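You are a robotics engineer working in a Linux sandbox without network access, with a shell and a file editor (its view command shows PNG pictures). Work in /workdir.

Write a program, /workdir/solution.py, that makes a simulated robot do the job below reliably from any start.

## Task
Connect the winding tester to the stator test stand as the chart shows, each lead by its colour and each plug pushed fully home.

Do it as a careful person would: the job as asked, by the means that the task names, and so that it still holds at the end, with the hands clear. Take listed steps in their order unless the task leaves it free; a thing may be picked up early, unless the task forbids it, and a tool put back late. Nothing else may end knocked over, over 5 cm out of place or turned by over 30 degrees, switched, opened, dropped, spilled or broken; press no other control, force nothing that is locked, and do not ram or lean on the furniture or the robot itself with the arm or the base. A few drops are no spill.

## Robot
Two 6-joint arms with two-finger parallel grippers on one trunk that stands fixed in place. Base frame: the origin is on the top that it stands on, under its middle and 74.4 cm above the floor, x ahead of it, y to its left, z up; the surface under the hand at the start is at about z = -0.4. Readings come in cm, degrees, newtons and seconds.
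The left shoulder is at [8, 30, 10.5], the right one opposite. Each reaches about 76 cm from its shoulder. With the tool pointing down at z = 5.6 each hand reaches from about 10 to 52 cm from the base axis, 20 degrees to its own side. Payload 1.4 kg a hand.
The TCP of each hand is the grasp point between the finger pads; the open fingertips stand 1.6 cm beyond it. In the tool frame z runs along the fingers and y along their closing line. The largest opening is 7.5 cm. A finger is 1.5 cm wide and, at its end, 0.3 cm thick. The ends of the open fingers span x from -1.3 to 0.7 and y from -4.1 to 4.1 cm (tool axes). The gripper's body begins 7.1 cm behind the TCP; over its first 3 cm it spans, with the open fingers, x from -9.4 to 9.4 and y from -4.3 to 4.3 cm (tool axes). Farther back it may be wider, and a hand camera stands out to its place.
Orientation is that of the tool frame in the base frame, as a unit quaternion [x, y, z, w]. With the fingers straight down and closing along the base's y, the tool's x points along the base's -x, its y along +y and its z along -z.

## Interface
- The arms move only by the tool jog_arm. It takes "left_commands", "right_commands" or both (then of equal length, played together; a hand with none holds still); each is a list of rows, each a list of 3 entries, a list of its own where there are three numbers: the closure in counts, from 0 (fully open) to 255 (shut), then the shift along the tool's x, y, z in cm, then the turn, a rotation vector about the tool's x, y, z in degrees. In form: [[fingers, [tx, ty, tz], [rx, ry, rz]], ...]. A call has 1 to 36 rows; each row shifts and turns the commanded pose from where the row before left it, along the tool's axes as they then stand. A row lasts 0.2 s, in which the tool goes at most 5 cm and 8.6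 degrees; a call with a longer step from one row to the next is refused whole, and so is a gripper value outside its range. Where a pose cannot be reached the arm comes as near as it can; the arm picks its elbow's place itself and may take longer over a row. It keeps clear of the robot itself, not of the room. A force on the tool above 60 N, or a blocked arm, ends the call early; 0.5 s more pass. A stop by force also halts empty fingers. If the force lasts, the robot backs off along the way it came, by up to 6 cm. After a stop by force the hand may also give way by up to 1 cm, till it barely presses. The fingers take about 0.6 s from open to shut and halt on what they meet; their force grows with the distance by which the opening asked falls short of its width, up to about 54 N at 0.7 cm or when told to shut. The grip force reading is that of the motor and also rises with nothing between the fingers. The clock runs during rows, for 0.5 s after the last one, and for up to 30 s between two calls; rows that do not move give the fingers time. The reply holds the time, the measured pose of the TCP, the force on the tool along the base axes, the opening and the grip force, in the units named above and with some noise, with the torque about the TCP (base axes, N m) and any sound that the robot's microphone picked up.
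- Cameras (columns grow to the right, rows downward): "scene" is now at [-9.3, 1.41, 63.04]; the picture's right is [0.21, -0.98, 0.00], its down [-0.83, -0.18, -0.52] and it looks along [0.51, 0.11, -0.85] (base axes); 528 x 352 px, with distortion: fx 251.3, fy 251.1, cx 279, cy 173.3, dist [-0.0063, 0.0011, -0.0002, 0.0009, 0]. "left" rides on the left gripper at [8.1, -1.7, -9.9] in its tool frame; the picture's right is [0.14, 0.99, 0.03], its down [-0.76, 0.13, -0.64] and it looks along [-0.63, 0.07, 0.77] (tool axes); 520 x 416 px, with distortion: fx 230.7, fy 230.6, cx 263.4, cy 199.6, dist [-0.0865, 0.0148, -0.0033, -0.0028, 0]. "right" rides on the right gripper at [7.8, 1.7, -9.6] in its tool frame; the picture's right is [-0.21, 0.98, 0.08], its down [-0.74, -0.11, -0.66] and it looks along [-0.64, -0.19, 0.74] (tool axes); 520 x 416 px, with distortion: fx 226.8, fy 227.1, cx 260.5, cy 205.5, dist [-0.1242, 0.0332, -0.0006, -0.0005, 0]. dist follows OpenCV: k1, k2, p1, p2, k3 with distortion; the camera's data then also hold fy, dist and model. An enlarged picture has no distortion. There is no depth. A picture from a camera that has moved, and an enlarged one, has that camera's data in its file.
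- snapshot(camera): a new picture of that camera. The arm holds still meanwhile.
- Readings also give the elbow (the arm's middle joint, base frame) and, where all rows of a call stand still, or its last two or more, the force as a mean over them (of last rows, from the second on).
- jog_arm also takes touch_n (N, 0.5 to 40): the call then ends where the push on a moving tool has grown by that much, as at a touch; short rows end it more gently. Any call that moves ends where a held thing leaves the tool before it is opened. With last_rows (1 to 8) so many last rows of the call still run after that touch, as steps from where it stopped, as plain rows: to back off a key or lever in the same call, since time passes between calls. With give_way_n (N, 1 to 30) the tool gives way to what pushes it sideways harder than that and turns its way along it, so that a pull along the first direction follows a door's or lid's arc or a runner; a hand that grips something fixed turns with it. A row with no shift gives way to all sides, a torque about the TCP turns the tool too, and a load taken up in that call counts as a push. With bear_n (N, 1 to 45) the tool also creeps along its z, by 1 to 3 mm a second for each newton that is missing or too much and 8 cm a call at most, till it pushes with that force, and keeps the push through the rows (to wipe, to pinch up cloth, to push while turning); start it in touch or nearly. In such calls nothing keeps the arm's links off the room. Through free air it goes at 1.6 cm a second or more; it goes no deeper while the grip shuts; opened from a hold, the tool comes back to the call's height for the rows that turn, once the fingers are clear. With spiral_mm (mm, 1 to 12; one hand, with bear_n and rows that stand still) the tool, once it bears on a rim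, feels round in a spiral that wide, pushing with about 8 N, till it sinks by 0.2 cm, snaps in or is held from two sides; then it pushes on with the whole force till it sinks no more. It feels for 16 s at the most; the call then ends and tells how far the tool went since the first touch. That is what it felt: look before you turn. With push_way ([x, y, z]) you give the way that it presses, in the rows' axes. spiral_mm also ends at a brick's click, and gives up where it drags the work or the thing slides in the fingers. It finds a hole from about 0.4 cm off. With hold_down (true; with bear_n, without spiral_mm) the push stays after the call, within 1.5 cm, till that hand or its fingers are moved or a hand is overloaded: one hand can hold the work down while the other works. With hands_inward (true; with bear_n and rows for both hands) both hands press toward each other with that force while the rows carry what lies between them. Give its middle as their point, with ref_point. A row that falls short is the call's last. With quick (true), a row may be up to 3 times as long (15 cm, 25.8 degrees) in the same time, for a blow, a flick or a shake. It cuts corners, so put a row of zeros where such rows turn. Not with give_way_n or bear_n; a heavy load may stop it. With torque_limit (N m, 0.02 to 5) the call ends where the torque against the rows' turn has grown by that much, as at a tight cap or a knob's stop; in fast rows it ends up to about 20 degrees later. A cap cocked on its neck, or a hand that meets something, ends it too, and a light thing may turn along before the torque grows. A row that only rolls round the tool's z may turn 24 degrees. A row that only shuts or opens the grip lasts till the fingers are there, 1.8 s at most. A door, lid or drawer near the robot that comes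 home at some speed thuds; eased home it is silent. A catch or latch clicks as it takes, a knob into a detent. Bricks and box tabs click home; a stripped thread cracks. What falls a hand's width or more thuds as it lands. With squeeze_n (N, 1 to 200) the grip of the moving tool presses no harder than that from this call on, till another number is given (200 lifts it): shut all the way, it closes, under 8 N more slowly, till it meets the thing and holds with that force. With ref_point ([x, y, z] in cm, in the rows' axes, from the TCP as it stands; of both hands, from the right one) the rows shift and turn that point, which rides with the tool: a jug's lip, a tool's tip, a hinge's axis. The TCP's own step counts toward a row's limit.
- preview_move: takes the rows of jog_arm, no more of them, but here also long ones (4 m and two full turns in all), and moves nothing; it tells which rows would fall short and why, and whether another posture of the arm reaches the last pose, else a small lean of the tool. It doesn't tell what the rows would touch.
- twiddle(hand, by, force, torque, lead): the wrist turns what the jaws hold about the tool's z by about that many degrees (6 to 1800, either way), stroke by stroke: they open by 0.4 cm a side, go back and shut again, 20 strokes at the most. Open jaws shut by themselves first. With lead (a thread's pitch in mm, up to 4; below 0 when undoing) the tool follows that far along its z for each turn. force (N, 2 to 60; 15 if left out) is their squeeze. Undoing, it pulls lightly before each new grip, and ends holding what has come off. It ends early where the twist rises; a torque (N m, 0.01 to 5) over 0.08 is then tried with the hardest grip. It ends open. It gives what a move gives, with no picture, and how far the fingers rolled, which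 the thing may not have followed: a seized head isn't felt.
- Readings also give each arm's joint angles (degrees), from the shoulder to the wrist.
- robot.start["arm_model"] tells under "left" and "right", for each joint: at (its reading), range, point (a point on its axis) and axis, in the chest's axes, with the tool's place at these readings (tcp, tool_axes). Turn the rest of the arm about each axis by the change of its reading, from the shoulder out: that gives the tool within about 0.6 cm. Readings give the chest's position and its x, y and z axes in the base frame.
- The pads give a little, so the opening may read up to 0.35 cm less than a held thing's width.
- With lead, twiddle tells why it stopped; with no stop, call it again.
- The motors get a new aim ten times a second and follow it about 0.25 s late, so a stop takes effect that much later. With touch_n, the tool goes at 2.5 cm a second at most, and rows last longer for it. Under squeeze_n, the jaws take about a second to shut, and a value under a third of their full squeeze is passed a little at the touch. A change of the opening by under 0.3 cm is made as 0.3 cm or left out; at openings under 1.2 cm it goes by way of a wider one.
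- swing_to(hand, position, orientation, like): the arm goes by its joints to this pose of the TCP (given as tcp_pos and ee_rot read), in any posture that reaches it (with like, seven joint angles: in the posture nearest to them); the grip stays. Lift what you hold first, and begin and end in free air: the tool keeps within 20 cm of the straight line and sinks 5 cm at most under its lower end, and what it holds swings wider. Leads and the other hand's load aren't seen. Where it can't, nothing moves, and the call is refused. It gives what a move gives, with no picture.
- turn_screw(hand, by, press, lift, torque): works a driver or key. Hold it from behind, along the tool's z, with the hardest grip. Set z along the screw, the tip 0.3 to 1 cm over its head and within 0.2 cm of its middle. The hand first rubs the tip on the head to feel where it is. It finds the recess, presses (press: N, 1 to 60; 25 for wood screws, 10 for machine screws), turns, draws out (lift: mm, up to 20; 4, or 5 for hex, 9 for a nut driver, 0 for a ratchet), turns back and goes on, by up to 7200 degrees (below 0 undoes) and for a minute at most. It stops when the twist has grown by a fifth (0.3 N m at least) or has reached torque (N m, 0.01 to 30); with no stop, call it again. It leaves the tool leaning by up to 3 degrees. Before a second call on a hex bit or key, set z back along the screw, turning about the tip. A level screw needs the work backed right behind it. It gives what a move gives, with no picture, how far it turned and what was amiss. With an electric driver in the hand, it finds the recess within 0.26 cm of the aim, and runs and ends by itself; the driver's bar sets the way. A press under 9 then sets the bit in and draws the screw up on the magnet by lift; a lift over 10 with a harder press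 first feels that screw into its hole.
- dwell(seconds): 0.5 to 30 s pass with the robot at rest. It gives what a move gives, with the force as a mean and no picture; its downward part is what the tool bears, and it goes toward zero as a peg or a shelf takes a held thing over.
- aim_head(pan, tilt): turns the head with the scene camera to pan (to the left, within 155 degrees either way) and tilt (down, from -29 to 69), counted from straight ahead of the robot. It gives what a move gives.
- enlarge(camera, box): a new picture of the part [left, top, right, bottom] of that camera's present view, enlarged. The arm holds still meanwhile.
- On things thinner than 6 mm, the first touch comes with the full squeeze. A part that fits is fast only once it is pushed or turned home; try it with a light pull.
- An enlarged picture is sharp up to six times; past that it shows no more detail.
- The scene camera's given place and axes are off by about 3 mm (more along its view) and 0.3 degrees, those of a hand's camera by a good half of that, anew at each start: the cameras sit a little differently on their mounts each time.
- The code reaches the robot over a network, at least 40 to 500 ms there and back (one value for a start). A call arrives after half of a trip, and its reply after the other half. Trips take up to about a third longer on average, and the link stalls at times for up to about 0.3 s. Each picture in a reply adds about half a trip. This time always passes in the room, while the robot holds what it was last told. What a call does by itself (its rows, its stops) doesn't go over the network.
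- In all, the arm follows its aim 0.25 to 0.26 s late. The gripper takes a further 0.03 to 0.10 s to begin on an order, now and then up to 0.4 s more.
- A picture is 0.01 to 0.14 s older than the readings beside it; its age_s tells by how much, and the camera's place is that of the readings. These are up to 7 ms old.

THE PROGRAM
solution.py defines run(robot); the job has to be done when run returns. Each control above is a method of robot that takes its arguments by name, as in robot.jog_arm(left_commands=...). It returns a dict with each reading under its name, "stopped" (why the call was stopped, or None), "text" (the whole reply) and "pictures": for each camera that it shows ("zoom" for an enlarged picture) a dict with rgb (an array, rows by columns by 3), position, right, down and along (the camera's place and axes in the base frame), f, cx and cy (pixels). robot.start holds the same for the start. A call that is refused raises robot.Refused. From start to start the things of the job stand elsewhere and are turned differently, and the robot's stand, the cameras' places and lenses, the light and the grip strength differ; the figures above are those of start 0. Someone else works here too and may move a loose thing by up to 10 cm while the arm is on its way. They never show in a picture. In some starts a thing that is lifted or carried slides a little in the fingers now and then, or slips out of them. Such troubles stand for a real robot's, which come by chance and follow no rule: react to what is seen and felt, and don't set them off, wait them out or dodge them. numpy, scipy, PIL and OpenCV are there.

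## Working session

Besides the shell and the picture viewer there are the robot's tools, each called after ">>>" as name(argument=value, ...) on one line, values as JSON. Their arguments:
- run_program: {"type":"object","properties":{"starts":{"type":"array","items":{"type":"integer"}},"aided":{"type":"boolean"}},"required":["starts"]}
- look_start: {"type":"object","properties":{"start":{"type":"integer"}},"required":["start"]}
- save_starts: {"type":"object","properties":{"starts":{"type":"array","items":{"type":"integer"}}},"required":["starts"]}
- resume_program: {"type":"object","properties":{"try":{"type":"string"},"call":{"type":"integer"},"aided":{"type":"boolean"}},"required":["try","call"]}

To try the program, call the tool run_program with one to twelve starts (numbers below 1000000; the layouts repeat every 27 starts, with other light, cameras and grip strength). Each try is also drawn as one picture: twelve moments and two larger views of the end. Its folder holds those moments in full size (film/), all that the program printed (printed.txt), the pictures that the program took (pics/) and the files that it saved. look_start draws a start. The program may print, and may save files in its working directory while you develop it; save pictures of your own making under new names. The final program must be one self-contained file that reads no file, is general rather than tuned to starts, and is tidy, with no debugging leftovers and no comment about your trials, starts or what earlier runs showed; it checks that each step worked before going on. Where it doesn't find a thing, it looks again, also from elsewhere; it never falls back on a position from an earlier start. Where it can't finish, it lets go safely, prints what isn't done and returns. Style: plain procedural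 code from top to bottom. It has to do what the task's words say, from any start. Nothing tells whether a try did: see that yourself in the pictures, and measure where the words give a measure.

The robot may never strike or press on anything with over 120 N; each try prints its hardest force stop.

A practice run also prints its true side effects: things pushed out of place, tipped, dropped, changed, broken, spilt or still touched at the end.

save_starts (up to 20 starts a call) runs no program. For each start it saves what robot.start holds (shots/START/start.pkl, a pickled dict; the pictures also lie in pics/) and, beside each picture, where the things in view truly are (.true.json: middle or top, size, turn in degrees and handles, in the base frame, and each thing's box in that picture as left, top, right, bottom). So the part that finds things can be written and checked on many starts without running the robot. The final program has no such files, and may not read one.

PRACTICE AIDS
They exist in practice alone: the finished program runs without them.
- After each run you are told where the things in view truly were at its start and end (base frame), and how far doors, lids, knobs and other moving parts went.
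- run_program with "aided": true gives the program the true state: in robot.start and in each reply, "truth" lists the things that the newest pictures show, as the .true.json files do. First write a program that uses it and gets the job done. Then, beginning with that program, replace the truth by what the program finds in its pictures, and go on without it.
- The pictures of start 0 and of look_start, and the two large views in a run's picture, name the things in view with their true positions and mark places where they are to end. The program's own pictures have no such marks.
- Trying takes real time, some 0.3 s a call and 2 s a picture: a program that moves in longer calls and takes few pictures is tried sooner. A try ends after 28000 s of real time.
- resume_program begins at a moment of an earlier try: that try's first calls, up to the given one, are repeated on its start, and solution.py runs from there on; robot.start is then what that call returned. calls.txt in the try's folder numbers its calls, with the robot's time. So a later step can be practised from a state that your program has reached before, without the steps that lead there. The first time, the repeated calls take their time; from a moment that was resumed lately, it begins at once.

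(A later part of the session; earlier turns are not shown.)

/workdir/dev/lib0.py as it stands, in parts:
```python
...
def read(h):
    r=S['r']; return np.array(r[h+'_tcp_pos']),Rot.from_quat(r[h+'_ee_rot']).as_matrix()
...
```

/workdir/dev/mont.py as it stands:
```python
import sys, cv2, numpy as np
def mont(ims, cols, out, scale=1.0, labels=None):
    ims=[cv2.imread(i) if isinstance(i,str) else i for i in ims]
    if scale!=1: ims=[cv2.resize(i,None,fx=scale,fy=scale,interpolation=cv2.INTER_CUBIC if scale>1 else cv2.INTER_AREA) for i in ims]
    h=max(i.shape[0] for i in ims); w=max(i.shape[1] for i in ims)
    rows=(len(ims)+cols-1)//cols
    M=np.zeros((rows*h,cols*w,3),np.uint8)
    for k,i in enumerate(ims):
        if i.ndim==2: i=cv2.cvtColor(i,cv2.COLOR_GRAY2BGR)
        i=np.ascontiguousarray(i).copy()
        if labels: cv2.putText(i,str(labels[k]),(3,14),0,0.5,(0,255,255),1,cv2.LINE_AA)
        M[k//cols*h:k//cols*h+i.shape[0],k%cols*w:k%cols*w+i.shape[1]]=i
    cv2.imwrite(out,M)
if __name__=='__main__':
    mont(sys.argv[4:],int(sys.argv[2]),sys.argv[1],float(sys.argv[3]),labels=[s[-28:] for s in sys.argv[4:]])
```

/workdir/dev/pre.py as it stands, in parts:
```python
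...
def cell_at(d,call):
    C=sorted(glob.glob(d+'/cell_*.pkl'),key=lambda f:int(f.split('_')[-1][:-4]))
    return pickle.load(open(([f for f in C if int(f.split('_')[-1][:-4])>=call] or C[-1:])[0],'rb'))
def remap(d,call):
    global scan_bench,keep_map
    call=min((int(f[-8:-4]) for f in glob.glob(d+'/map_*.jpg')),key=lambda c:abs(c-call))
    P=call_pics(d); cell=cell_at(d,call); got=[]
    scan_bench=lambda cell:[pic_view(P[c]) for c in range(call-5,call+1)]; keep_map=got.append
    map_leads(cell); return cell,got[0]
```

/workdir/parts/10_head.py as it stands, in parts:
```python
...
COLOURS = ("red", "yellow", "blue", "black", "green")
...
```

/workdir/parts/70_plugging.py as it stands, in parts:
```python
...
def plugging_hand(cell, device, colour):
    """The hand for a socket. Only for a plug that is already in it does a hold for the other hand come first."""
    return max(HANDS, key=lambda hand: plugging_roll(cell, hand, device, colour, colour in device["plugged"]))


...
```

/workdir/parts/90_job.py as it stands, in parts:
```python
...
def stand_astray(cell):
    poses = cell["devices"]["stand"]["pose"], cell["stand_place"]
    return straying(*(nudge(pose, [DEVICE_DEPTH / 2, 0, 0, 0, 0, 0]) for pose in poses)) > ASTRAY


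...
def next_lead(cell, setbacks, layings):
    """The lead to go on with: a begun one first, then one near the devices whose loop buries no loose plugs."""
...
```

```bash
cd /workdir && cat > /tmp/t43.py <<'EOF'
exec(open('/workdir/dev/pre.py').read())
VERB[0]=False
for d in ['042_start41','042_start49','042_start51','042_start57']:
    cell=cell_at('runs/'+d,0)
    t=time.time()
    z=dict.fromkeys(COLOURS,0)
    c=next_lead(cell,z,z); t1=time.time()-t
    print(d,c,round(t1,2),[plugging_hand(cell,dev,c) for dev in cell['devices'].values()],round(time.time()-t,2),stand_astray(cell))
EOF
python3 /tmp/t43.py; cat dev/sum.py; cat dev/prelude.py
```

```text
import sys,glob,re
for d in sorted(glob.glob(f'/workdir/runs/{sys.argv[1]}_start*'),key=lambda d:int(d.split('start')[1])):
    if sys.argv[2:] and d.split('start')[1] not in sys.argv[2:]: continue
    o=[]; nl=nf=0; last=None; dev={}; n=0
    for l in open(d+'/log.txt'):
        m=re.match(r'\[(\d+) (\d+)s\] (.*)',l)
        if not m:
            if 'Error' in l or 'Refused' in l: o.append(l.strip()[:120])
            continue
        c,t,x=m.groups(); w=re.sub(r'[][(),]|array',' ',x).split()
        if not w: continue
        if w[0]=='==': o.append(f"| {c} "+(f"{w[2][:3]}>{w[3][0]} {w[4][0]}{w[5][0]}{w[6][:2]}" if w[1]=='PLUG' else ' '.join(w[1:]))); nl=nf=0; last=None
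        elif w[0]=='line': nl+=1
        elif w[0]=='FED': nf+=1
        elif w[0]=='PUSH': last=w
        elif w[0]=='touch': o.append(f"hold@{last[3]}" if last else 'hold')
        elif w[0]=='SNAP': o.append(f"s{w[3]}")
        elif w[0]=='PLUGGED': n+=w[3]=='True'; o.append((f"f{nf}" if nf>1 else '')+(f" FALSE last@{last and last[3]}({last and last[4]})" if w[3]=='False' else ''))
        elif w[0]=='SETBACK': o.append(f'SETB'+(f'(l{nl}f{nf})' if nl else ''))
        elif w[0]=='TAKE': o.append(f'TF{w[2]}@{c}')
        elif w[0]=='follow' and w[1]!='FAILED': dev.setdefault(w[1][0],[]).append([float(v) for v in w[4:7]])
        elif w[0]=='SAYS' and 'snap' not in x and 'so far' not in x: o.append(f"<{c}:"+(re.sub(r'SAYS |.*\(row \d+: (the arm would )?|stopped in row \d+ \(\w+ hand\):|the force on the tool passed its','',x)[:36])+'>')
        elif w[0] in('NO','!!') or 'FAILED' in x: o.append(f'<{c}:'+re.sub(r'\.? +',' ',x[3:])[:40]+'>' if w[0]=='!!' else f'<{c}:{x[:14]}>')
        elif w[0]=='END': o.append(f'END {c} {t}s')
    mv=' '.join(f"{k}:{v[-1][0]-v[0][0]:.1f},{v[-1][1]-v[0][1]:.1f},{v[-1][2]-v[0][2]:.0f}" for k,v in dev.items())
    print('##',d.split('start')[1],f'[{n}/10 {mv}]',' '.join(filter(None,o)))


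import pickle as _pk, time as _tm, traceback as _tb
np.set_printoptions(precision=2,suppress=True,linewidth=250)
STAT={'calls':0,'pics':0}; _KEPT=[]; _ST={'t':0.0,'truth':{}}
def _fmt(a): return f'{a:.2f}' if isinstance(a,(float,np.floating)) else str(a)
def note(*a):
    _ST['f'].write(f"[{STAT['calls']} {_ST['t']:.0f}s] "+' '.join(_fmt(x) for x in a)+'\n'); _ST['f'].flush()
def _slim(x):
    if isinstance(x,dict): return {k:_slim(v) for k,v in x.items() if k!='image'}
    return x
def keep(kind,**k): _KEPT.append(dict(_slim(k),kind=kind,call=STAT['calls']))
class _Proxy:
    def __init__(s,r): s._r=r; s.start=r.start; s.Refused=r.Refused
    def __getattr__(s,n):
        def f(**k):
            STAT['calls']+=1
            o=getattr(s._r,n)(**k); _ST['t']=o.get('time_s',_ST['t'])
            STAT['pics']+=bool(o.get('pictures'))
            T=o.get('truth')
            if T and o.get('pictures'): _ST['truth']=T['things'] if isinstance(T,dict) else T
            return o
        return f

_run=run
def run(robot):
    _ST['f']=open('log.txt','w'); t=_tm.time()
    try: _run(_Proxy(robot))
    except Exception: note(_tb.format_exc()); print(_tb.format_exc()[-600:])
    note('END real',_tm.time()-t,'cpu',_tm.process_time())
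    _pk.dump(_KEPT,open('kept.pkl','wb'))
MAXR=[99]
def checkpoint(cell):
    STAT['round']=STAT.get('round',0)+1
    note('#### ROUND',STAT['round'],{k:d['plugged'] for k,d in cell['devices'].items()})
    _pk.dump({k:v for k,v in cell.items() if k not in('robot','maps')},open(f"cell_{STAT['calls']}.pkl",'wb'))
    return STAT['round']>MAXR[0]
def keep_map(image): cv2.imwrite(f"map_{STAT['calls']:04d}.jpg",image[...,::-1].astype(np.uint8))
def amend(**k): _KEPT[-1].update(k)
ONLY=[]; FIRST=[]Traceback (most recent call last):
  File "/tmp/t43.py", line 7, in <module>
    c=next_lead(cell,z,z); t1=time.time()-t
  File "/workdir/parts/90_job.py", line 90, in next_lead
    plugs = {colour: [pose[0] for _, pose in likely_plugs(cell, colour)[:len(open_devices(cell, colour))]]
                                             ~~~~~~~~~~~~^^^^^^^^^^^^^^
  File "/workdir/parts/50_looking.py", line 110, in likely_plugs
    return [(score, pose) for score, pose in plug_candidates(cell["maps"][colour], lying_height(cell))
                                                             ~~~~^^^^^^^^
KeyError: 'maps'
```

```bash
cd /workdir && cat > /tmp/t43.py <<'EOF'
exec(open('/workdir/dev/pre.py').read())
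VERB[0]=False
for d in ['042_start41','042_start49','042_start51','042_start57']:
    cell,_=remap('runs/'+d,0)
    t=time.time()
    z=dict.fromkeys(COLOURS,0)
    c=next_lead(cell,z,z); t1=time.time()-t
    print(d,c,round(t1,2),[plugging_hand(cell,dev,c) for dev in cell['devices'].values()],round(time.time()-t,2),stand_astray(cell))
EOF
python3 /tmp/t43.py; cp -r parts /tmp/parts_043
```

```text
042_start41 green 1.3 ['right', 'right'] 7.67 False
042_start49 red 1.4 ['left', 'right'] 4.47 False
042_start51 green 1.33 ['right', 'right'] 8.5 False
042_start57 green 1.27 ['right', 'left'] 7.37 False
```

>>> run_program(starts=[51,55,56,59,61,62,63,65])

```text
start 51: the program ran to its end; ended at 1279 s after 878 calls; force stops 0; side effects: none; picture: runs/043_start51/film.png
truly, at the start (base frame, cm): red test lead middle [23.4, 7.9, -0.3]; red plug middle [29.6, 31.3, 0.0], turned 38.0 degrees; red plug middle [13.5, -12.1, 0.0], turned -153.0 degrees; yellow test lead middle [20.1, -0.8, -0.3]; yellow plug middle [21.8, 24.6, 0.0], turned -84.0 degrees; yellow plug middle [18.9, -26.3, 0.0], turned -54.0 degrees; blue test lead middle [34.9, -4.6, -0.3]; blue plug middle [37.8, 19.4, 0.0], turned -147.0 degrees; blue plug middle [31.3, -28.5, 0.0], turned 164.0 degrees; black test lead middle [28.3, -6.2, -0.4]; black plug middle [31.6, 19.4, 0.0], turned -59.0 degrees; black plug middle [28.1, -31.8, 0.0], turned -31.0 degrees; green test lead middle [36.0, -14.8, -0.4]; green plug middle [35.4, 11.2, 0.0], turned 141.0 degrees; green plug middle [36.9, -40.7, 0.0], turned -3.0 degrees; stator test stand middle [44.6, -24.0, 6.1], turned -88.0 degrees
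truly, at the end (base frame, cm): red test lead middle [32.0, 0.4, 1.1]; red plug middle [44.7, 15.3, 3.0], turned -86.0 degrees; red plug middle [40.5, -18.5, 3.1], turned -105.0 degrees; yellow test lead middle [31.5, -3.2, 1.2]; yellow plug middle [44.3, 11.2, 3.0], turned -83.0 degrees; yellow plug middle [39.6, -22.5, 3.1], turned -102.0 degrees; blue test lead middle [30.8, -7.9, 0.9]; blue plug middle [43.9, 7.2, 3.0], turned -87.0 degrees; blue plug middle [38.5, -26.4, 3.0], turned 127.0 degrees; black test lead middle [29.8, -12.4, 1.0]; black plug middle [43.4, 3.1, 3.0], turned -88.0 degrees; black plug middle [37.5, -30.4, 3.0], turned 110.0 degrees; green test lead middle [31.2, -9.4, 0.8]; green plug middle [43.0, -0.9, 3.0], turned -86.0 degrees; green plug middle [41.5, -14.6, 3.0], turned -116.0 degrees; phase separator middle [26.2, 51.9, 4.0], turned -96.0 degrees

start 55: the program ran to its end; ended at 1233 s after 970 calls; force stops 0; side effects: none; picture: runs/043_start55/film.png
truly, at the start (base frame, cm): red test lead middle [35.4, 7.8, -0.4]; red plug middle [36.5, 33.5, -0.2], turned -14.0 degrees; red plug middle [37.3, -16.1, -0.1], turned -51.0 degrees; yellow test lead middle [25.5, -1.5, -0.6]; yellow plug middle [16.0, 21.9, -0.2], turned -28.0 degrees; yellow plug middle [28.0, -26.3, -0.2], turned -48.0 degrees; blue test lead middle [41.2, -7.3, -0.6]; blue plug middle [36.1, 18.2, -0.2], turned 17.0 degrees; blue plug middle [46.4, -32.9, -0.2], turned 7.0 degrees; black test lead middle [30.2, 6.1, -0.6]; black plug middle [21.2, 30.1, -0.2], turned 110.0 degrees; black plug middle [32.4, -18.9, -0.2], turned 75.0 degrees; green test lead middle [47.8, 3.7, -0.6]; green plug middle [50.2, 29.6, -0.2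], turned 83.0 degrees; green plug middle [45.6, -22.3, -0.2], turned 62.0 degrees; winding tester middle [48.3, 10.4, 4.8], turned -83.0 degrees
truly, at the end (base frame, cm): red test lead middle [33.4, 1.8, 1.9]; red plug middle [40.8, 18.8, 2.9], turned 86.0 degrees; red plug middle [47.4, -11.6, 2.9], turned 109.0 degrees; yellow test lead middle [33.4, -3.1, 0.9]; yellow plug middle [41.2, 14.6, 2.9], turned -41.0 degrees; yellow plug middle [48.1, -15.7, 2.9], turned 120.0 degrees; blue test lead middle [34.3, -6.4, 0.6]; blue plug middle [41.6, 10.4, 2.9], turned -75.0 degrees; blue plug middle [48.7, -19.9, 2.9], turned 173.0 degrees; black test lead middle [34.7, -9.9, 0.9]; black plug middle [41.9, 6.3, 3.0], turned -80.0 degrees; black plug middle [49.5, -24.0, 2.9], turned 111.0 degrees; green test lead middle [32.4, -6.2, 2.3]; green plug middle [42.3, 2.1, 2.9], turned 99.0 degrees; green plug middle [46.7, -7.5, 2.9], turned -56.0 degrees; phase separator middle [21.1, 50.3, 4.1], turned -81.0 degrees

start 56: the program ran to its end; ended at 1449 s after 924 calls; force stops 0; side effects: none; picture: runs/043_start56/film.png
truly, at the start (base frame, cm): red test lead middle [31.5, 12.6, 0.3]; red plug middle [28.9, 36.9, 0.6], turned -92.0 degrees; red plug middle [27.8, -11.8, 0.5], turned -8.0 degrees; yellow test lead middle [23.1, -2.8, 0.1]; yellow plug middle [20.9, 22.6, 0.5], turned -49.0 degrees; yellow plug middle [19.7, -28.6, 0.5], turned 138.0 degrees; blue test lead middle [40.1, -7.4, 0.1]; blue plug middle [45.4, 17.1, 0.5], turned -71.0 degrees; blue plug middle [34.9, -32.7, 0.5], turned 96.0 degrees; black test lead middle [24.8, 13.8, 0.2]; black plug middle [37.0, 36.8, 0.5], turned -149.0 degrees; black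 plug middle [12.6, -9.2, 0.5], turned -24.0 degrees; green test lead middle [38.2, -1.0, 0.2]; green plug middle [39.0, 23.4, 0.5], turned -42.0 degrees; green plug middle [27.2, -20.4, 0.5], turned -34.0 degrees; stator test stand middle [47.5, -15.2, 6.7], turned -97.0 degrees
truly, at the end (base frame, cm): red test lead middle [36.1, 8.8, 1.5]; red plug middle [50.0, 23.8, 3.6], turned -95.0 degrees; red plug middle [40.6, -10.2, 3.6], turned 95.0 degrees; yellow test lead middle [35.0, 4.2, 2.0]; yellow plug middle [49.0, 19.8, 3.6], turned -92.0 degrees; yellow plug middle [40.1, -14.3, 3.6], turned 84.0 degrees; blue test lead middle [34.6, 0.1, 1.1]; blue plug middle [48.1, 15.7, 3.6], turned -92.0 degrees; blue plug middle [39.7, -18.4, 3.5], turned 146.0 degrees; black test lead middle [34.3, -2.4, 2.1]; black plug middle [47.2, 11.7, 3.6], turned -99.0 degrees; black plug middle [39.0, -22.5, 3.6], turned -97.0 degrees; green test lead middle [30.9, 3.1, 1.0]; green plug middle [46.3, 7.6, 3.5], turned -87.0 degrees; green plug middle [41.2, -6.1, 3.5], turned 170.0 degrees; phase separator middle [32.4, 59.9, 4.3], turned -105.0 degrees

start 59: the program ran to its end; ended at 2003 s after 1344 calls; force stops 0; side effects: none; picture: runs/043_start59/film.png
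truly, at the start (base frame, cm): red test lead middle [28.8, 17.7, -0.3]; red plug middle [29.1, 41.1, 0.2], turned -64.0 degrees; red plug middle [28.5, -8.3, -0.1], turned -4.0 degrees; yellow test lead middle [24.2, 11.2, -0.6]; yellow plug middle [20.2, 36.1, -0.1], turned -32.0 degrees; yellow plug middle [18.5, -12.6, -0.1], turned -153.0 degrees; blue test lead middle [41.4, 13.7, -0.6]; blue plug middle [45.9, 39.5, -0.1], turned -146.0 degrees; blue plug middle [37.1, -12.1, -0.1], turned -36.0 degrees; black test lead middle [28.3, 12.6, -0.6]; black plug middle [34.7, 35.9, -0.1], turned 149.0 degrees; black plug middle [25.1, -12.8, -0.1], turned -8.0 degrees; green test lead middle [34.5, 3.8, -0.6]; green plug middle [37.6, 26.3, -0.1], turned -80.0 degrees; green plug middle [28.7, -19.2, -0.1], turned -78.0 degrees; winding tester middle [52.6, 21.0, 4.7], turned -100.0 degrees
truly, at the end (base frame, cm): red test lead middle [36.3, 12.3, 1.9]; red plug middle [46.5, 31.0, 3.1], turned -100.0 degrees; red plug middle [41.3, -7.5, 3.1], turned -96.0 degrees; yellow test lead middle [34.8, 8.2, 1.8]; yellow plug middle [45.7, 26.7, 3.1], turned -81.0 degrees; yellow plug middle [41.2, -11.9, 3.2], turned 75.0 degrees; blue test lead middle [35.1, 3.9, 0.5]; blue plug middle [44.9, 22.4, 3.1], turned -94.0 degrees; blue plug middle [41.0, -16.3, 3.1], turned -96.0 degrees; black test lead middle [33.9, 0.0, 1.4]; black plug middle [44.2, 18.0, 3.1], turned -82.0 degrees; black plug middle [40.8, -20.6, 3.1], turned 108.0 degrees; green test lead middle [32.2, 1.7, 0.8]; green plug middle [43.3, 13.8, 3.1], turned 71.0 degrees; green plug middle [41.5, -3.2, 3.1], turned 111.0 degrees; phase separator middle [26.5, 65.8, 4.2], turned -99.0 degrees

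start 61: the program ran to its end; ended at 1408 s after 1001 calls; force stops 0; side effects: none; picture: runs/043_start61/film.png
truly, at the start (base frame, cm): red test lead middle [31.1, 9.1, -0.6]; red plug middle [36.7, 33.6, -0.2], turned 41.0 degrees; red plug middle [28.5, -16.4, -0.2], turned -129.0 degrees; yellow test lead middle [24.5, -1.5, -0.6]; yellow plug middle [25.5, 24.3, -0.2], turned -131.0 degrees; yellow plug middle [22.2, -26.9, -0.2], turned -165.0 degrees; blue test lead middle [39.6, 10.1, -0.6]; blue plug middle [44.5, 35.7, -0.2], turned 75.0 degrees; blue plug middle [36.2, -15.5, -0.2], turned -89.0 degrees; black test lead middle [18.1, 16.0, -0.6]; black plug middle [28.3, 36.9, -0.2], turned -75.0 degrees; black plug middle [16.6, -7.5, -0.2], turned -141.0 degrees; green test lead middle [35.9, -2.6, -0.5]; green plug middle [37.2, 22.9, -0.2], turned 106.0 degrees; green plug middle [35.1, -25.6, -0.2], turned -5.0 degrees; winding tester middle [51.8, 17.5, 4.3], turned -100.0 degrees
truly, at the end (base frame, cm): red test lead middle [33.4, 11.1, 0.6]; red plug middle [46.1, 26.8, 2.8], turned -90.0 degrees; red plug middle [41.7, -7.3, 2.8], turned 97.0 degrees; yellow test lead middle [32.6, 7.0, 1.0]; yellow plug middle [45.2, 22.8, 2.8], turned -160.0 degrees; yellow plug middle [41.2, -11.4, 2.8], turned 92.0 degrees; blue test lead middle [32.7, 3.4, 1.0]; blue plug middle [44.6, 18.8, 2.8], turned -92.0 degrees; blue plug middle [40.4, -15.4, 2.8], turned -104.0 degrees; black test lead middle [31.8, 0.0, 0.8]; black plug middle [43.9, 14.8, 2.8], turned -85.0 degrees; black plug middle [39.9, -19.5, 2.8], turned 92.0 degrees; green test lead middle [32.8, 1.5, 0.7]; green plug middle [43.1, 10.8, 2.8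], turned -44.0 degrees; green plug middle [42.4, -3.3, 2.8], turned 88.0 degrees; phase separator middle [29.4, 61.9, 3.6], turned -102.0 degrees

start 62: the program ran to its end; ended at 1168 s after 857 calls; force stops 0; side effects: none; picture: runs/043_start62/film.png
truly, at the start (base frame, cm): red test lead middle [30.9, 1.3, 0.0]; red plug middle [38.0, 26.5, 0.4], turned 151.0 degrees; red plug middle [22.7, -23.4, 0.8], turned -19.0 degrees; yellow test lead middle [19.9, 6.8, -0.1]; yellow plug middle [31.2, 25.3, 0.4], turned -101.0 degrees; yellow plug middle [13.3, -16.3, 0.4], turned -111.0 degrees; blue test lead middle [34.4, -6.8, -0.1]; blue plug middle [42.6, 15.6, 0.4], turned -141.0 degrees; blue plug middle [28.4, -30.5, 0.4], turned -132.0 degrees; black test lead middle [27.7, -4.3, -0.1]; black plug middle [31.9, 21.5, 0.4], turned 119.0 degrees; black plug middle [19.3, -28.9, 0.4], turned 83.0 degrees; green test lead middle [30.3, -6.9, 0.0]; green plug middle [36.8, 18.4, 0.4], turned 131.0 degrees; green plug middle [25.5, -31.9, 0.4], turned -82.0 degrees; stator test stand middle [45.1, -21.8, 6.9], turned -110.0 degrees
truly, at the end (base frame, cm): red test lead middle [30.6, 3.0, 1.3]; red plug middle [44.1, 16.8, 3.6], turned -91.0 degrees; red plug middle [39.3, -15.0, 3.6], turned 74.0 degrees; yellow test lead middle [29.2, -0.6, 1.7]; yellow plug middle [43.5, 12.5, 3.6], turned -89.0 degrees; yellow plug middle [37.8, -19.1, 3.6], turned 76.0 degrees; blue test lead middle [28.5, -4.6, 1.3]; blue plug middle [42.8, 8.2, 3.6], turned -89.0 degrees; blue plug middle [36.3, -23.2, 3.6], turned 76.0 degrees; black test lead middle [27.6, -8.1, 1.5]; black plug middle [42.3, 3.9, 3.6], turned -91.0 degrees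; black plug middle [34.8, -27.3, 3.6], turned -175.0 degrees; green test lead middle [29.9, -2.7, 1.4]; green plug middle [41.7, -0.4, 3.6], turned -91.0 degrees; green plug middle [40.8, -11.0, 3.6], turned -110.0 degrees; phase separator middle [26.0, 53.4, 4.4], turned -102.0 degrees

start 63: the program ran to its end; ended at 1304 s after 811 calls; force stops 0; side effects: none; picture: runs/043_start63/film.png
truly, at the start (base frame, cm): red test lead middle [35.0, -3.7, 0.3]; red plug middle [30.8, 21.4, 0.6], turned -118.0 degrees; red plug middle [42.2, -28.6, 0.6], turned -74.0 degrees; yellow test lead middle [33.6, -18.3, 0.1]; yellow plug middle [22.8, 5.3, 0.6], turned -124.0 degrees; yellow plug middle [48.6, -37.4, 0.6], turned 32.0 degrees; blue test lead middle [41.5, 4.7, 0.1]; blue plug middle [38.0, 30.2, 0.6], turned -93.0 degrees; blue plug middle [47.7, -18.9, 0.6], turned -24.0 degrees; black test lead middle [22.2, 2.1, 0.1]; black plug middle [15.6, 27.2, 0.6], turned 116.0 degrees; black plug middle [32.7, -21.8, 0.6], turned 143.0 degrees; green test lead middle [38.6, -2.1, 0.1]; green plug middle [34.5, 23.4, 0.6], turned 93.0 degrees; green plug middle [43.2, -26.4, 0.6], turned 164.0 degrees; winding tester middle [49.1, 12.2, 5.4], turned -76.0 degrees
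truly, at the end (base frame, cm): red test lead middle [31.8, 1.0, 1.3]; red plug middle [39.6, 18.8, 3.8], turned -65.0 degrees; red plug middle [45.9, -12.3, 3.8], turned 114.0 degrees; yellow test lead middle [34.0, -5.1, 2.0]; yellow plug middle [40.6, 14.6, 3.8], turned -69.0 degrees; yellow plug middle [47.0, -16.5, 3.8], turned 118.0 degrees; blue test lead middle [34.9, -7.9, 1.5]; blue plug middle [41.7, 10.4, 3.8], turned -63.0 degrees; blue plug middle [48.0, -20.7, 3.8], turned 112.0 degrees; black test lead middle [34.9, -11.9, 1.7]; black plug middle [42.7, 6.2, 3.8], turned -57.0 degrees; black plug middle [49.2, -24.8, 3.8], turned 114.0 degrees; green test lead middle [31.0, -4.3, 1.3]; green plug middle [43.8, 2.0, 3.8], turned -65.0 degrees; green plug middle [44.8, -8.1, 3.8], turned 108.0 degrees; phase separator middle [16.4, 49.6, 4.6], turned -77.0 degrees

start 65: the program ran to its end; ended at 1456 s after 984 calls; force stops 0; side effects: none; picture: runs/043_start65/film.png
truly, at the start (base frame, cm): red test lead middle [30.3, 10.3, 0.2]; red plug middle [32.5, 36.1, 0.2], turned -123.0 degrees; red plug middle [28.4, -15.6, 0.2], turned -81.0 degrees; yellow test lead middle [20.8, 8.7, -0.1]; yellow plug middle [20.8, 30.9, 0.2], turned -46.0 degrees; yellow plug middle [8.6, -13.3, 0.2], turned -84.0 degrees; blue test lead middle [33.1, 17.8, 0.0]; blue plug middle [26.5, 41.0, 0.2], turned 2.0 degrees; blue plug middle [35.5, -6.5, 0.2], turned 133.0 degrees; black test lead middle [24.1, 18.5, -0.2]; black plug middle [23.3, -7.5, 0.2], turned -73.0 degrees; green test lead middle [30.0, 2.0, 0.2]; green plug middle [39.5, 25.2, 0.2], turned 158.0 degrees; green plug middle [24.2, -22.6, 0.2], turned -33.0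 degrees; winding tester middle [50.8, 16.8, 4.8], turned -93.0 degrees; stator test stand middle [47.4, -13.2, 6.4], turned -77.0 degrees
truly, at the end (base frame, cm): red test lead middle [33.2, 6.4, 1.0]; red plug middle [43.8, 25.4, 3.3], turned -87.0 degrees; red plug middle [39.3, -10.7, 3.3], turned -75.0 degrees; yellow test lead middle [32.6, 2.9, 1.2]; yellow plug middle [43.5, 21.3, 3.3], turned -83.0 degrees; yellow plug middle [40.2, -14.8, 3.3], turned 63.0 degrees; blue test lead middle [33.5, -0.2, 1.1]; blue plug middle [43.5, 17.1, 3.3], turned -88.0 degrees; blue plug middle [41.1, -18.8, 3.3], turned -81.0 degrees; black test lead middle [33.2, -5.1, 1.6]; black plug middle [43.3, 13.0, 3.3], turned -92.0 degrees; black plug middle [42.0, -22.9, 3.3], turned 140.0 degrees; green test lead middle [33.0, -0.5, 1.2]; green plug middle [43.0, 8.8, 3.3], turned -89.0 degrees; green plug middle [38.4, -6.7, 3.3], turned 110.0 degrees; phase separator middle [29.9, 60.7, 4.5], turned -94.0 degrees
```

```bash
cd /workdir; python3 dev/sum.py 043 | sed -E 's/<([0-9]+):laid>/L/g'; cat runs/043_*/printed.txt | head
```

```text
## 51 [10/10 t:0.0,0.1,0 s:2.1,1.4,-17] | 64 gre>t rrdi s5x2 | 115 gre>s rrfw <166:slid 5 0.60> <167:stuck 5> <168:no hold> <172:slid 5 0.90> <173:stuck 5>  FALSE last@5(1.11) SETB(l3f1) | 185 AGAIN green stand short left <208:P-0> s9x3 | 246 blu>s rrdi <275:P0> s5x2 | 311 blu>t llfw <349:not held> L SETB | 373 blu>t lldi s5x2 | 424 bla>s rrdi <454:P0> s5x2 | 490 bla>t llfw s5x2 | 555 red>t lldi s5x2 | 607 red>s rrfl L | 647 red>s rrdi <676:P30> s5x1 | 710 yel>t llfw s5x2 | 776 yel>s rrfw <838:P15> s5x2 END 878 1273s
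## 55 [10/10 s:0.0,0.0,-0 t:0.5,0.9,-2] | 55 FREE green left <71:braced True> | 107 FREE green right <123:braced True> | 204 red>t lldi s5x1 | 259 red>s rrfw s5x1 | 330 blu>s rrfw s5x1 | 405 blu>t llfw TF0.08@417 SETB | 436 blu>t llfw <448:slip -3.70> s5x2 | 515 gre>s lldi <559:slipped 5>  FALSE last@5(1.15) SETB(l4f1) | 571 AGAIN green stand short left s5x1 <608:no way green 1> | 608 TUG green left 29. 2. 1. <618:tugged 0.36> SETB | 631 gre>t rrfw <643:slip -3.10> s5x2 | 707 bla>s rrfw s5x1 | 775 bla>t rrdi s5x2 | 830 yel>s rrfw s5x1 | 898 yel>t llfw s5x2 END 970 1230s
## 56 [10/10 t:0.0,-0.0,0 s:0.0,0.0,-0] | 64 gre>t lldi s5x5 | 122 gre>s llfw TF0.00@133 SETB | 147 gre>s llfw s5x3 | 223 blu>s rrfw s5x4 | 294 blu>t llfw s5x5 | 372 red>t lldi s5x2 | 428 red>s llfw s5x4 | 509 bla>t llfw s5x2 | 581 bla>s rrfl L | 620 bla>s rrfw <622:rolled 22 14 0> s5x4 | 695 yel>s llfw <713:SNAG [-0 3 -6 3 0 1.]> SETB | 733 yel>t llfl L | 773 yel>t llfw s9x8 | 850 yel>s lldi s9x9 END 924 1441s
## 59 [10/10 t:0.0,0.0,-0 s:0.0,0.0,-0] | 62 gre>t lldi s5x4 | 117 gre>s llfw TF0.00@128 SETB | 142 gre>s llfw s5x5 f2 | 238 blu>t llfw s5x4 | 315 blu>s lrfw <329:NO SPOT> L SETB | 346 blu>s rrfl L | 382 blu>s rrdi s5x4 | 439 red>s lldi <441:reversed> <450:slip -2.30> <454:NO SPOT> L SETB | 472 red>s llfw s5x5 | 544 red>t llfw L SETB(l12f10) | 691 red>t lldi TFunseen@693 SETB | 702 TUG red left 26. 21. 1. <711:tugged 0.36> | 729 red>t llfw <731:rolled -13 -5 0> <741:slip 2.00> L SETB(l15f10) | 882 red>t lldi s7x5 f10 | 1006 bla>t lldi s5x2 | 1058 bla>s rrfl L | 1092 bla>s rrdi s5x4 | 1147 yel>t llfw s5x2 | 1217 yel>s lrfw <1231:NO SPOT> L SETB | 1247 yel>s rrfl L | 1286 yel>s rrdi s5x4 END 1344 1998s
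## 61 [10/10 t:0.0,0.0,0 s:0.0,0.0,-0] | 64 gre>t llfw s5x4 | 135 gre>s llfw SETB | 176 gre>s llfw s7x5 f2 | 264 blu>t llfw L SETB(l4f1) | 349 blu>t lldi s5x2 | 399 blu>s rrfw <411:slip 2.20> SETB | 452 blu>s rrdi <454:rolled 30 22 0> <458:rolled 29 21 0> <477:not held> L SETB | 502 TUG blue left 17. -6. 1. <507:tugged 2.96> | 520 blu>s rrfw <522:rolled -42 -24 0> <524:rolled -23 -15 0> SETB | 559 blu>s rrdi <561:rolled 35 24 0> <565:rolled 36 24 0> s5x3 | 616 red>t lldi s5x2 | 668 red>s lldi s5x3 | 725 bla>t llfw s5x3 | 793 bla>s rrfw s5x2 | 874 yel>s rrfw s5x3 | 938 yel>t lldi s5x4 END 1001 1403s
## 62 [10/10 t:0.0,-0.0,0 s:0.0,0.0,0] | 64 blu>s rrdi s5x2 | 113 blu>t llfw SETB | 163 blu>t lldi s5x1 f2 | 223 gre>t rrfw SETB | 266 gre>t rrdi s5x2 | 317 gre>s lldi <332:SNAG [ 0 -5 6 -5 1 1.]> <333:not held> L <334:SNAG [ 0 -5 7 -5 1 1.]> <336:SNAG [-0 -3 9 -5 0 0.]> SETB | 349 gre>s llfw TF0.00@361 SETB | 373 TUG green right 27. -22. 1. <382:tugged 0.34> | 395 gre>s llfw <407:slip -3.70> s5x1 | 465 red>t lldi s5x1 | 512 red>s llfw <528:SNAG [-0 -3 8 -2 -0 0.]> SETB | 544 red>s llfw s5x1 | 612 bla>t llfw <622:slip -2.10> s5x2 | 678 bla>s rrfw s5x2 | 749 yel>t lldi s5x2 | 798 yel>s lldi s5x2 END 857 1163s
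## 63 [10/10 s:0.0,0.0,0 t:0.0,0.0,-0] | 64 gre>t rrfw s5x1 | 129 gre>s rlfw L | 168 gre>s lldi <170:rolled 34 24 0> <174:rolled 32 24 0> s5x2 | 226 blu>t llfw s5x2 | 290 blu>s rrfw <301:slip -3.30> L | 329 blu>s rrdi s5x1 | 381 red>s rrdi <383:reversed> L | 431 red>s rrdi <433:rolled 24 16 0> <436:rolled 24 16 0> s5x1 | 481 red>t llfw s5x2 | 543 yel>s rrdi s5x1 | 592 yel>t llfl <602:slip 2.80> L | 633 yel>t llfw <635:rolled -26 -18 0> <639:rolled -26 -18 0> s5x2 | 704 bla>s rrdi s5x1 | 754 bla>t rrdi s5x1 END 811 1293s
## 65 [10/10 t:0.0,0.0,0 s:0.0,0.0,-0] | 64 blu>t llfw <75:slip -2.10> s5x2 | 129 blu>s rrfl L | 165 blu>s rrfw SETB | 203 blu>s rrdi s5x2 | 255 gre>t lldi s5x2 | 307 gre>s rrfw L SETB(l26f10) | 479 gre>s rrdi <490:slip 2.40> s5x2 | 534 red>t lldi s5x1 | 583 red>s rrfw s5x3 | 658 bla>t lldi s5x2 | 709 bla>s rrfl L | 749 bla>s rrdi s5x3 | 810 yel>t llfw s5x1 | 873 yel>s rrfl L | 911 yel>s rrfw s5x3 END 984 1448s
```

View /workdir/runs/043_start51/film.png

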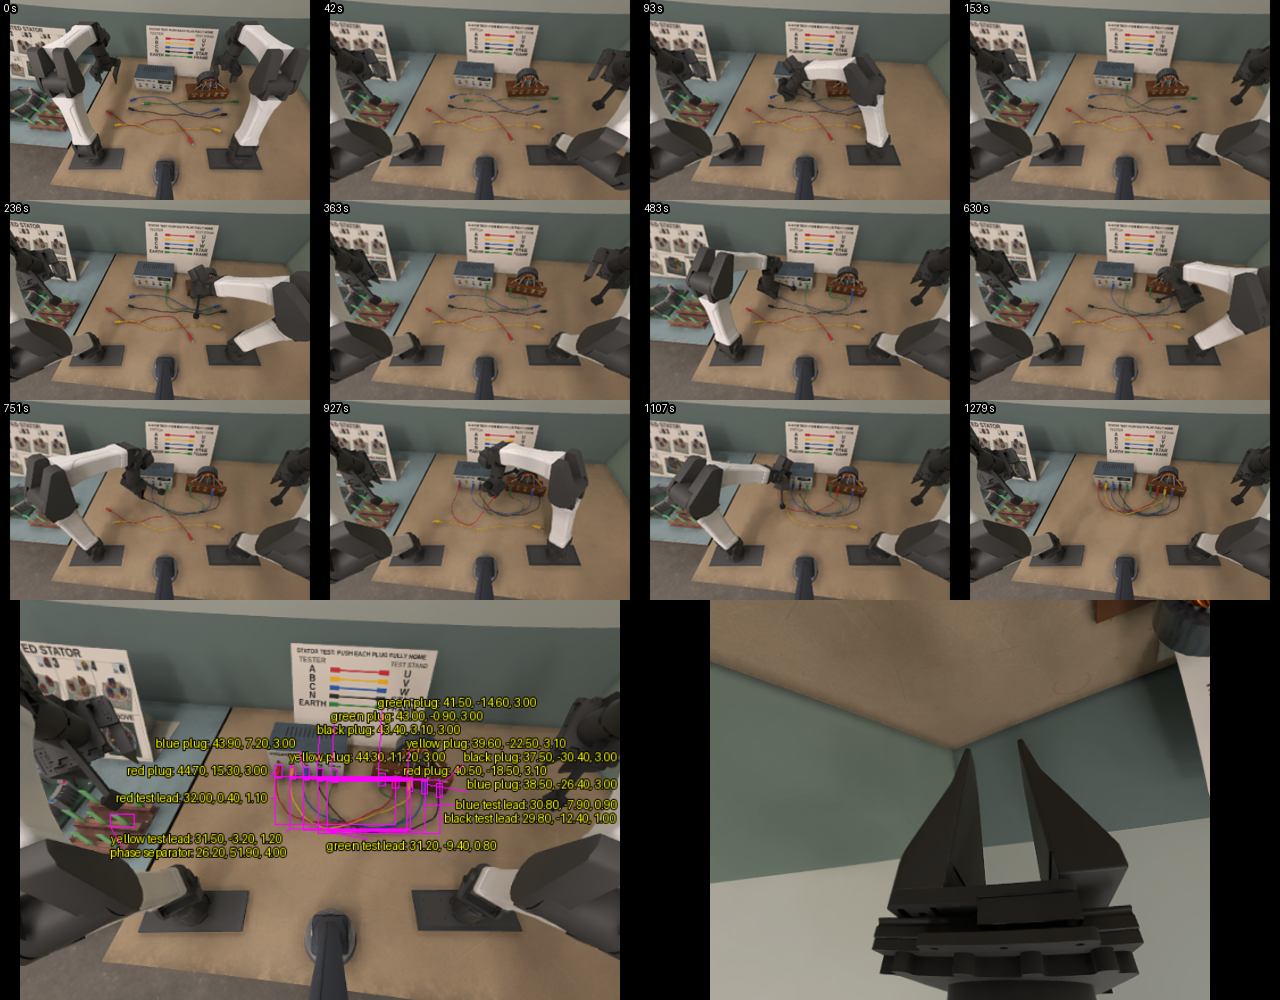

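```bash
cd /workdir && cat dev/f.sh; dev/f.sh 043_start59 544 680 | grep -v "sight\|preview" | cut -c1-170 | head -70
```

```text
#!/bin/bash
awk -F'[[ ]' -v a=$2 -v b=$3 '{if ($0 ~ /^\[[0-9]+ /) c=$2+0} c>=a && c<=b' runs/$1/log.txt | grep -vE "settle|hold |hands|seat|follow [ts]${4:+|$4}" | sed -E 's/  +/ /g; s/np.float64//g; s/ [0-9]+s\]/]/; s/\. / /g' | cut -c1-170
[544] == PLUG red tester left left fwd
[544] travel left 1.49 0 23.10 [26.17 31.95 6.94]
[545] drive l 13 q [ -7 -14 130 64 104 91.] lead [-0.04 0.29 0.38 -0.08 0.4 0.68] tcp [26.0, 32.19, 6.1] F [0.0, 1.0, 2.1] w 3.60
[547] drive l 7 q [ -7 -15 137 54 103 80.] lead [-0.04 -1.09 0.87 -0.34 -0.32 -0.68] tcp [25.9, 32.03, 3.66] F [4.0, 1.6, 1.2] w 3.60
[548] drive l 5 q [ -7 -15 137 55 103 80.] lead [-0.14 0.07 0.59 0.88 -0.2 0 ] tcp [25.57, 32.02, 3.46] F [0.8, 0.6, 2.3] w 3.60
[549] drive l 5 q [ -7 -15 137 55 103 80.] lead [-0.06 0.13 -0.02 1.06 -0.09 0.09] tcp [25.51, 32.04, 3.46] F [1.4, -1.0, -0.3] w 3.60
[551] drive l 8 q [ -8 -12 141 49 103 82.] lead [-0.51 0.61 0.81 -0.5 0.65 0.78] tcp [25.73, 32.15, 0.96] F [0.1, -0.8, 2.2] w 2.60
[552] drive l 5 q [ -7 -13 141 49 103 83.] lead [-0.47 -0.86 0.73 0.74 -0.07 -0.1 ] tcp [25.59, 32.01, 1.35] F [3.3, 2.2, 0.1] w 2.60
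[553] drive l 5 q [ -8 -11 141 49 103 82.] lead [-0.64 0.65 -0 -0.07 -0.1 0.01] tcp [25.31, 32.08, 0.84] F [-0.8, -0.5, 2.3] w 2.60
[554] rel [-0.44 -0.03 0.14] 15.66 [-0.8, -0.5, 2.3]
[555] drive l 4 q [ -8 -11 141 49 103 83.] lead [-0.6 0.43 0.02 -0.02 -0.13 -0 ] tcp [25.3, 32.1, 0.78] F [-0.8, -1.1, 1.6] w 1.32
[556] drive l 3 q [ -7 -14 136 56 103 83.] lead [-0.3 -0.74 -0.97 1.62 -0.06 0.09] tcp [25.57, 32.04, 3.51] F [-0.7, 0.2, -3.5] w 1.32
[557] drive l 2 q [ -7 -16 131 63 103 83.] lead [-0.15 -0.79 -1.01 1.64 -0.07 0.12] tcp [25.62, 32.09, 6.21] F [0.4, -0.4, -3.8] w 1.31
[558] drive l 4 q [ -7 -16 131 63 103 83.] lead [-0.18 -0.79 -1.02 0.93 -0.04 0.12] tcp [25.32, 32.03, 6.21] F [0.0, 0.2, -2.8] w 1.31
[558] spot [26 32 0.02] 75.00 0.54 1.00
[558] travel left 1.10 4 15.09 [25.76 31.12 6.62]
[559] drive l 2 q [ -7 -17 127 67 103 83.] lead [-0.24 -0.73 -0.88 1.68 -0.1 0.01] tcp [25.66, 32.04, 8.24] F [0.8, 0.6, -2.3] w 1.31
[560] drive l 2 q [ -6 -18 124 71 103 80.] lead [ 0.23 -0.73 -0.33 0.24 0.79 -1.04] tcp [25.48, 31.57, 10.22] F [1.7, 0.6, -1.4] w 1.31
[561] drive l 2 q [ -4 -19 129 66 104 76.] lead [-0.31 0.67 0.46 -1.65 0.66 -0.92] tcp [25.31, 31.08, 8.35] F [0.3, 0.2, 1.5] w 1.31
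[562] drive l 1 q [ -4 -17 133 61 104 76.] lead [-0.3 0.48 0.39 -1.36 0.3 -0.54] tcp [25.18, 31.17, 5.89] F [0.2, -0.5, 1.9] w 1.31
[563] drive l 4 q [ -4 -14 138 54 104 75.] lead [-0.42 0.14 0.88 -0.98 0.47 -0.52] tcp [25.33, 31.14, 3.07] F [-0.8, 0.6, 2.3] w 1.31
[564] drive l 3 q [ -4 -13 142 47 104 75.] lead [-0.23 0.5 1.18 -2.01 0.68 -0.19] tcp [25.2, 31.23, 0.74] F [-0.5, -1.2, 8.7] w 1.31
[565] drive l 3 q [ -4 -13 142 47 104 75.] lead [-0.29 0.5 1.17 -2.02 0.65 0.01] tcp [25.18, 31.22, 0.74] F [1.6, 0.2, 7.4] w 1.38
[566] drive l 11 q [ 21 -10 145 51 129 101.] lead [-0.66 1.47 1.08 0.06 0.75 0.86] tcp [24.77, 30.55, 0.62] F [-3.5, -1.4, 9.7] w 1.38
[566] pivot 14.79 17.05 pad [-0.59 0.15 -0.19] grip 5.20 1.38
[567] drive l 2 q [ 21 -10 145 52 129 101.] lead [-0.2 -0.04 0.24 -0.37 -0.04 -0.1 ] tcp [24.78, 30.51, 0.67] F [-0.9, -0.3, 3.0] w 1.38
[568] drive l 4 q [ 21 -10 145 52 129 101.] lead [-0.31 0.02 0.23 -0.75 0.05 0.02] tcp [24.62, 30.51, 0.68] F [0.6, -0.1, 0.4] w 1.67
[568] parted 1.63 1.67 0.00
[569] drive l 4 q [ 21 -10 145 52 129 101.] lead [-0.2 -0.01 0.24 -0.51 0.05 0.01] tcp [24.71, 30.51, 0.67] F [-0.7, 0.5, 1.0] w 1.33
[569] rel [-0.44 0 0.18] 39.79 [-0.7, 0.5, 1.0]
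[570] held red [-0.46 0.03 0.75] 0.60 [ 0.49 -0.3 -0.88]
[570] pitch 5.20 13.21 24.92
[570] sits True 0.50 -0.93 6.41
[571] drive l 3 q [ 21 -14 140 59 129 100.] lead [-0.19 -0.46 -0.88 1.39 -0.1 0.04] tcp [24.95, 30.42, 3.49] F [-0.6, -0.7, -3.5] w 1.33
[572] drive l 2 q [ 21 -16 135 66 129 100.] lead [-0.22 -0.71 -0.68 1.48 -0.1 -0.01] tcp [25.14, 30.35, 6.23] F [-0.2, -1.1, -2.3] w 1.32
[573] drive l 4 q [ 21 -16 135 67 129 100.] lead [-0.19 -0.7 -0.69 0.74 -0.04 -0 ] tcp [24.85, 30.45, 6.24] F [-0.5, -0.8, -3.0] w 1.32
[573] travel left -0.08 4 13.14 [42.39 31.5 5.88]
[574] drive l 2 q [ 21 -17 132 70 129 100.] lead [-0.1 -0.8 -0.53 1.47 -0.13 0.01] tcp [25.2, 30.34, 8.01] F [1.2, -0.6, -3.0] w 1.32
[575] drive l 2 q [ 19 -17 128 72 126 93.] lead [-0.52 0.31 -0.93 -0.33 -1.28 -1.64] tcp [25.32, 29.99, 9.39] F [-3.7, 1.1, -1.7] w 1.32
[576] drive l 2 q [ 15 -14 126 65 118 75.] lead [-0.9 0.21 -1.16 -0.66 -1.45 -2.49] tcp [27.11, 28.66, 8.48] F [-3.6, -0.2, -2.5] w 1.32
[577] drive l 2 q [ 10 -11 124 58 110 57.] lead [-0.74 0.61 -1.01 -1.09 -1.39 -2.49] tcp [29.47, 28.06, 8.27] F [-4.2, 0.1, -2.9] w 1.31
[578] drive l 2 q [ 6 -8 122 51 102 40.] lead [-0.89 0.64 -0.97 -1.32 -1.32 -2.18] tcp [32.17, 28.03, 8.14] F [-4.1, 0.3, -2.1] w 1.31
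[579] drive l 2 q [ 2 -5 120 45 95 23.] lead [-0.53 0.61 -0.96 -1.26 -1.09 -2.06] tcp [35.23, 28.82, 8.17] F [-4.6, -0.3, -2.3] w 1.31
[580] drive l 2 q [ -2 -2 118 38 88 8.] lead [-0.67 0.64 -0.9 -1.4 -1.22 -1.92] tcp [38.34, 30.0, 8.4] F [-5.4, -0.6, -2.0] w 1.31
[581] drive l 2 q [ -6 0 116 32 81 -7.] lead [-0.68 0.64 -0.98 -1.26 -1.02 -2.23] tcp [41.52, 31.52, 8.77] F [-4.7, -1.7, -2.1] w 1.31
[582] drive l 2 q [ -6 3 123 23 81 -8.] lead [-0.37 0.03 0.69 -1.86 0.02 -0.55] tcp [41.44, 31.43, 4.66] F [1.3, -0.8, 2.1] w 1.30
[583] held red [-0.15 -0 0.04] 0.64 [ 0.65 -0.26 -0.97]
[583] pitch -9.00 5.49 13.31
[583] sits True 0.64 -0.86 -2.59
[585] drive l 4 q [ -7 1 132 10 79 -8.] lead [-0.7 -1.14 0.77 -2.08 -0.55 0.22] tcp [41.71, 31.42, 3.26] F [5.4, -0.2, -0.4] w 1.30
[586] drive l 1 q [ -7 0 135 4 78 -8.] lead [-0.87 -1.05 0.66 -1.72 -0.77 0.29] tcp [41.94, 31.43, 2.89] F [4.2, -0.5, -0.5] w 1.30
[588] drive l 8 q [ -7 2 134 3 78 -8.] lead [ 0.14 0.78 -1.17 0.88 0.75 0.51] tcp [42.55, 31.42, 2.3] F [-4.4, 0.3, -1.2] w 1.30
[589] line [-0.59 -0.14 -1.03]
[590] drive l 9 q [ -6 3 132 4 78 -8.] lead [ 0.16 0.68 -1.29 1.24 0.73 0.45] tcp [43.3, 31.31, 3.17] F [-5.8, -0.4, -0.8] w 1.30
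[591] line [ 0.19 -0.15 -0.16]
[592] drive l 8 q [ -7 2 132 5 78 -8.] lead [ 0.18 0.66 -1.06 0.83 0.81 0.57] tcp [43.2, 31.41, 3.32] F [-4.2, 0.8, -1.4] w 1.30
[593] line [ 0.09 -0.07 -0 ]
[594] drive l 6 q [ -6 5 129 6 79 -8.] lead [ 0.15 0.61 -1.4 -0.3 0.48 0.48] tcp [43.8, 31.25, 2.81] F [-7.3, 0.9, -1.2] w 1.30
[594] FED red tester left [-0.85 0 0.1 ]
[596] drive l 27 q [ -6 5 132 2 78 -7.] lead [ 0.34 -1.33 -0.29 -7.12 -0.29 -0.64] tcp [43.82, 31.08, 2.1] F [-0.4, 2.5, 0.9] w 1.30
[597] PUSH red tester 5 [-0.25 -0.2 -1.28] [ 0.07 -0.05 -0.16] [-1.3 1.8 0.3] first [-0.22 -0.09 -0.55]
[598] drive l 3 q [ -6 5 132 2 78 -7.] lead [-0.11 0.11 -0.05 -0.36 -0.31 0 ] tcp [43.69, 31.15, 1.99] F [0.2, -0.3, 1.7] w 1.30
[598] miss slipped 5
[599] drive l 9 q [ -7 2 132 5 78 -8.] lead [-0.04 0.67 -1.37 1.3 0.52 0.26] tcp [43.14, 31.38, 3.22] F [-5.4, -0.5, -0.6] w 1.30
[600] line [ 0.01 -0.09 -0.09]
[601] drive l 7 q [ -6 5 129 6 79 -7.] lead [ 0.14 0.87 -1.53 -0.32 0.42 0.18] tcp [43.77, 31.27, 2.94] F [-7.0, 0.4, -0.5] w 1.30
[601] FED red tester left [-0.85 0 0.1 ]
[603] drive l 27 q [ -6 5 132 2 78 -6.] lead [ 0.21 -1.48 -0.43 -6.8 -0.37 -0.88] tcp [43.8, 31.03, 2.13] F [-0.6, 1.8, 1.2] w 1.30
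[604] PUSH red tester 5 [-0.24 -0.24 -1.23] [ 0.07 -0.07 -0.21] [-1.5 1.8 0.5] first [-0.22 -0.07 -0.41]
[605] drive l 4 q [ -6 5 132 2 78 -6.] lead [-0.24 0.11 -0.02 -0.33 -0.39 -0 ] tcp [43.7, 31.04, 2.04] F [-1.3, 0.2, 1.2] w 1.30
```

```bash
cd /workdir && grep -h "held \|sits\|pitch" runs/043_start59/log.txt | awk -F'[[ ]' '$2>=560 && $2<=1000' | cut -c1-120; echo; grep -h "held \|sits\|pitch" runs/043_start65/log.txt | awk -F'[[ ]' '$2>=165 && $2<=520' | cut -c1-120; cat dev/fits.py
```

```text
[570 821s] held red [-0.46  0.03  0.75] 0.60 [ 0.49 -0.3  -0.88]
[570 821s] pitch 5.20 13.21 24.92
[570 821s] sits True 0.50 -0.93 6.41
[583 835s] held red [-0.15 -0.    0.04] 0.64 [ 0.65 -0.26 -0.97]
[583 835s] pitch -9.00 5.49 13.31
[583 835s] sits True 0.64 -0.86 -2.59
[758 1103s] held red [-0.07  0.08  0.66] 0.45 [-0.53 -0.34 -0.82]
[758 1103s] pitch 7.00 3.71 7.06
[758 1103s] sits True -0.51 -0.76 6.65
[770 1116s] held red [ 0.22  0.1  -0.09] 0.54 [-0.72 -0.36 -0.67]
[770 1116s] pitch -7.70 1.50 26.76
[770 1116s] sits True -0.76 -0.76 -1.05
[903 1334s] held red [-0.05  0.   -0.01] 0.86 [ 0.91 -0.27 -0.79]
[903 1334s] pitch 1.80 0.36 0.20
[903 1334s] sits True 0.91 -0.79 -2.43

[190 271s] held blue [0.03 0.21 0.16] 0.13 [ 0.24 -0.21 -0.26]
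[225 316s] held blue [-0.01 -0.03  0.01] 0.73 [-0.13  0.03 -0.04]
[225 316s] pitch -1.30 7.05 12.56
[225 316s] sits True -0.15 -0.05 1.02
[279 400s] held green [-0.19 -0.12  0.12] 0.77 [ 0.64 -0.02 -0.07]
[279 400s] pitch -1.40 9.62 12.17
[279 400s] sits True 0.61 -0.05 0.35
[334 489s] held green [ 0.14 -0.01  0.43] 0.84 [ 0.26  0.04 -0.53]
[334 489s] pitch -4.30 0.62 0.53
[334 489s] sits True 0.26 -0.53 0.86
[346 505s] held green [ 0.05  0.02 -0.02] 0.77 [ 0.21  0.02 -0.51]
[346 505s] pitch 3.10 14.60 16.67
[346 505s] sits True 0.24 -0.52 3.96
[503 757s] held green [ 0.02 -0.    0.01] 0.80 [-0.03  0.03  0.11]
[503 757s] pitch -0.90 8.14 8.97
[503 757s] sits True -0.05 0.11 -0.18
exec(open('/workdir/dev/pre.py').read())
# fits.py cols size run:lo-hi ... [expr]
cols,size=int(sys.argv[1]),int(sys.argv[2]); ims=[];labs=[]
def refit(k):
    if not os.environ.get('REFIT'): return k
    p,q=fit_plug({'scale':k['scale']},k['view'],k['colour'],k['guess'],k['doubt'],k['search'])
    if unit(p[0]-k['view']['pose'][0])@p[1][:,0]>.945: fit_pitch({'scale':k['scale']},k['view'],p,4)
    return dict(KEPT[-1],call=k['call'],q=f"{q:.2f} {chain(invert(k['guess']),p)[0]}")
ex=[a for a in sys.argv[3:] if "k[" in a]
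for a in sys.argv[3:]:
    if a in ex: continue
    r,rng=a.split(':')
    for d in sorted(glob.glob('runs/'+r)):
        KK=load_run(d)
        for part in rng.split(','):
            lo,hi=map(int,(part.split('-')*2)[:2] if '-' not in part else part.split('-'))
            for k in KK:
                if k['kind']=='fit' and lo<=k['call']<=hi and all(eval(e) for e in ex):
                    with_image(d,k['view']); k=refit(k); ims.append(draw_fit(k,size,2.2,.7)); labs.append(f"{d.split('start')[1]}:{k['call']} {k.get('q','')}")
mont(ims,cols,'view/m1.png',1,labs)
```

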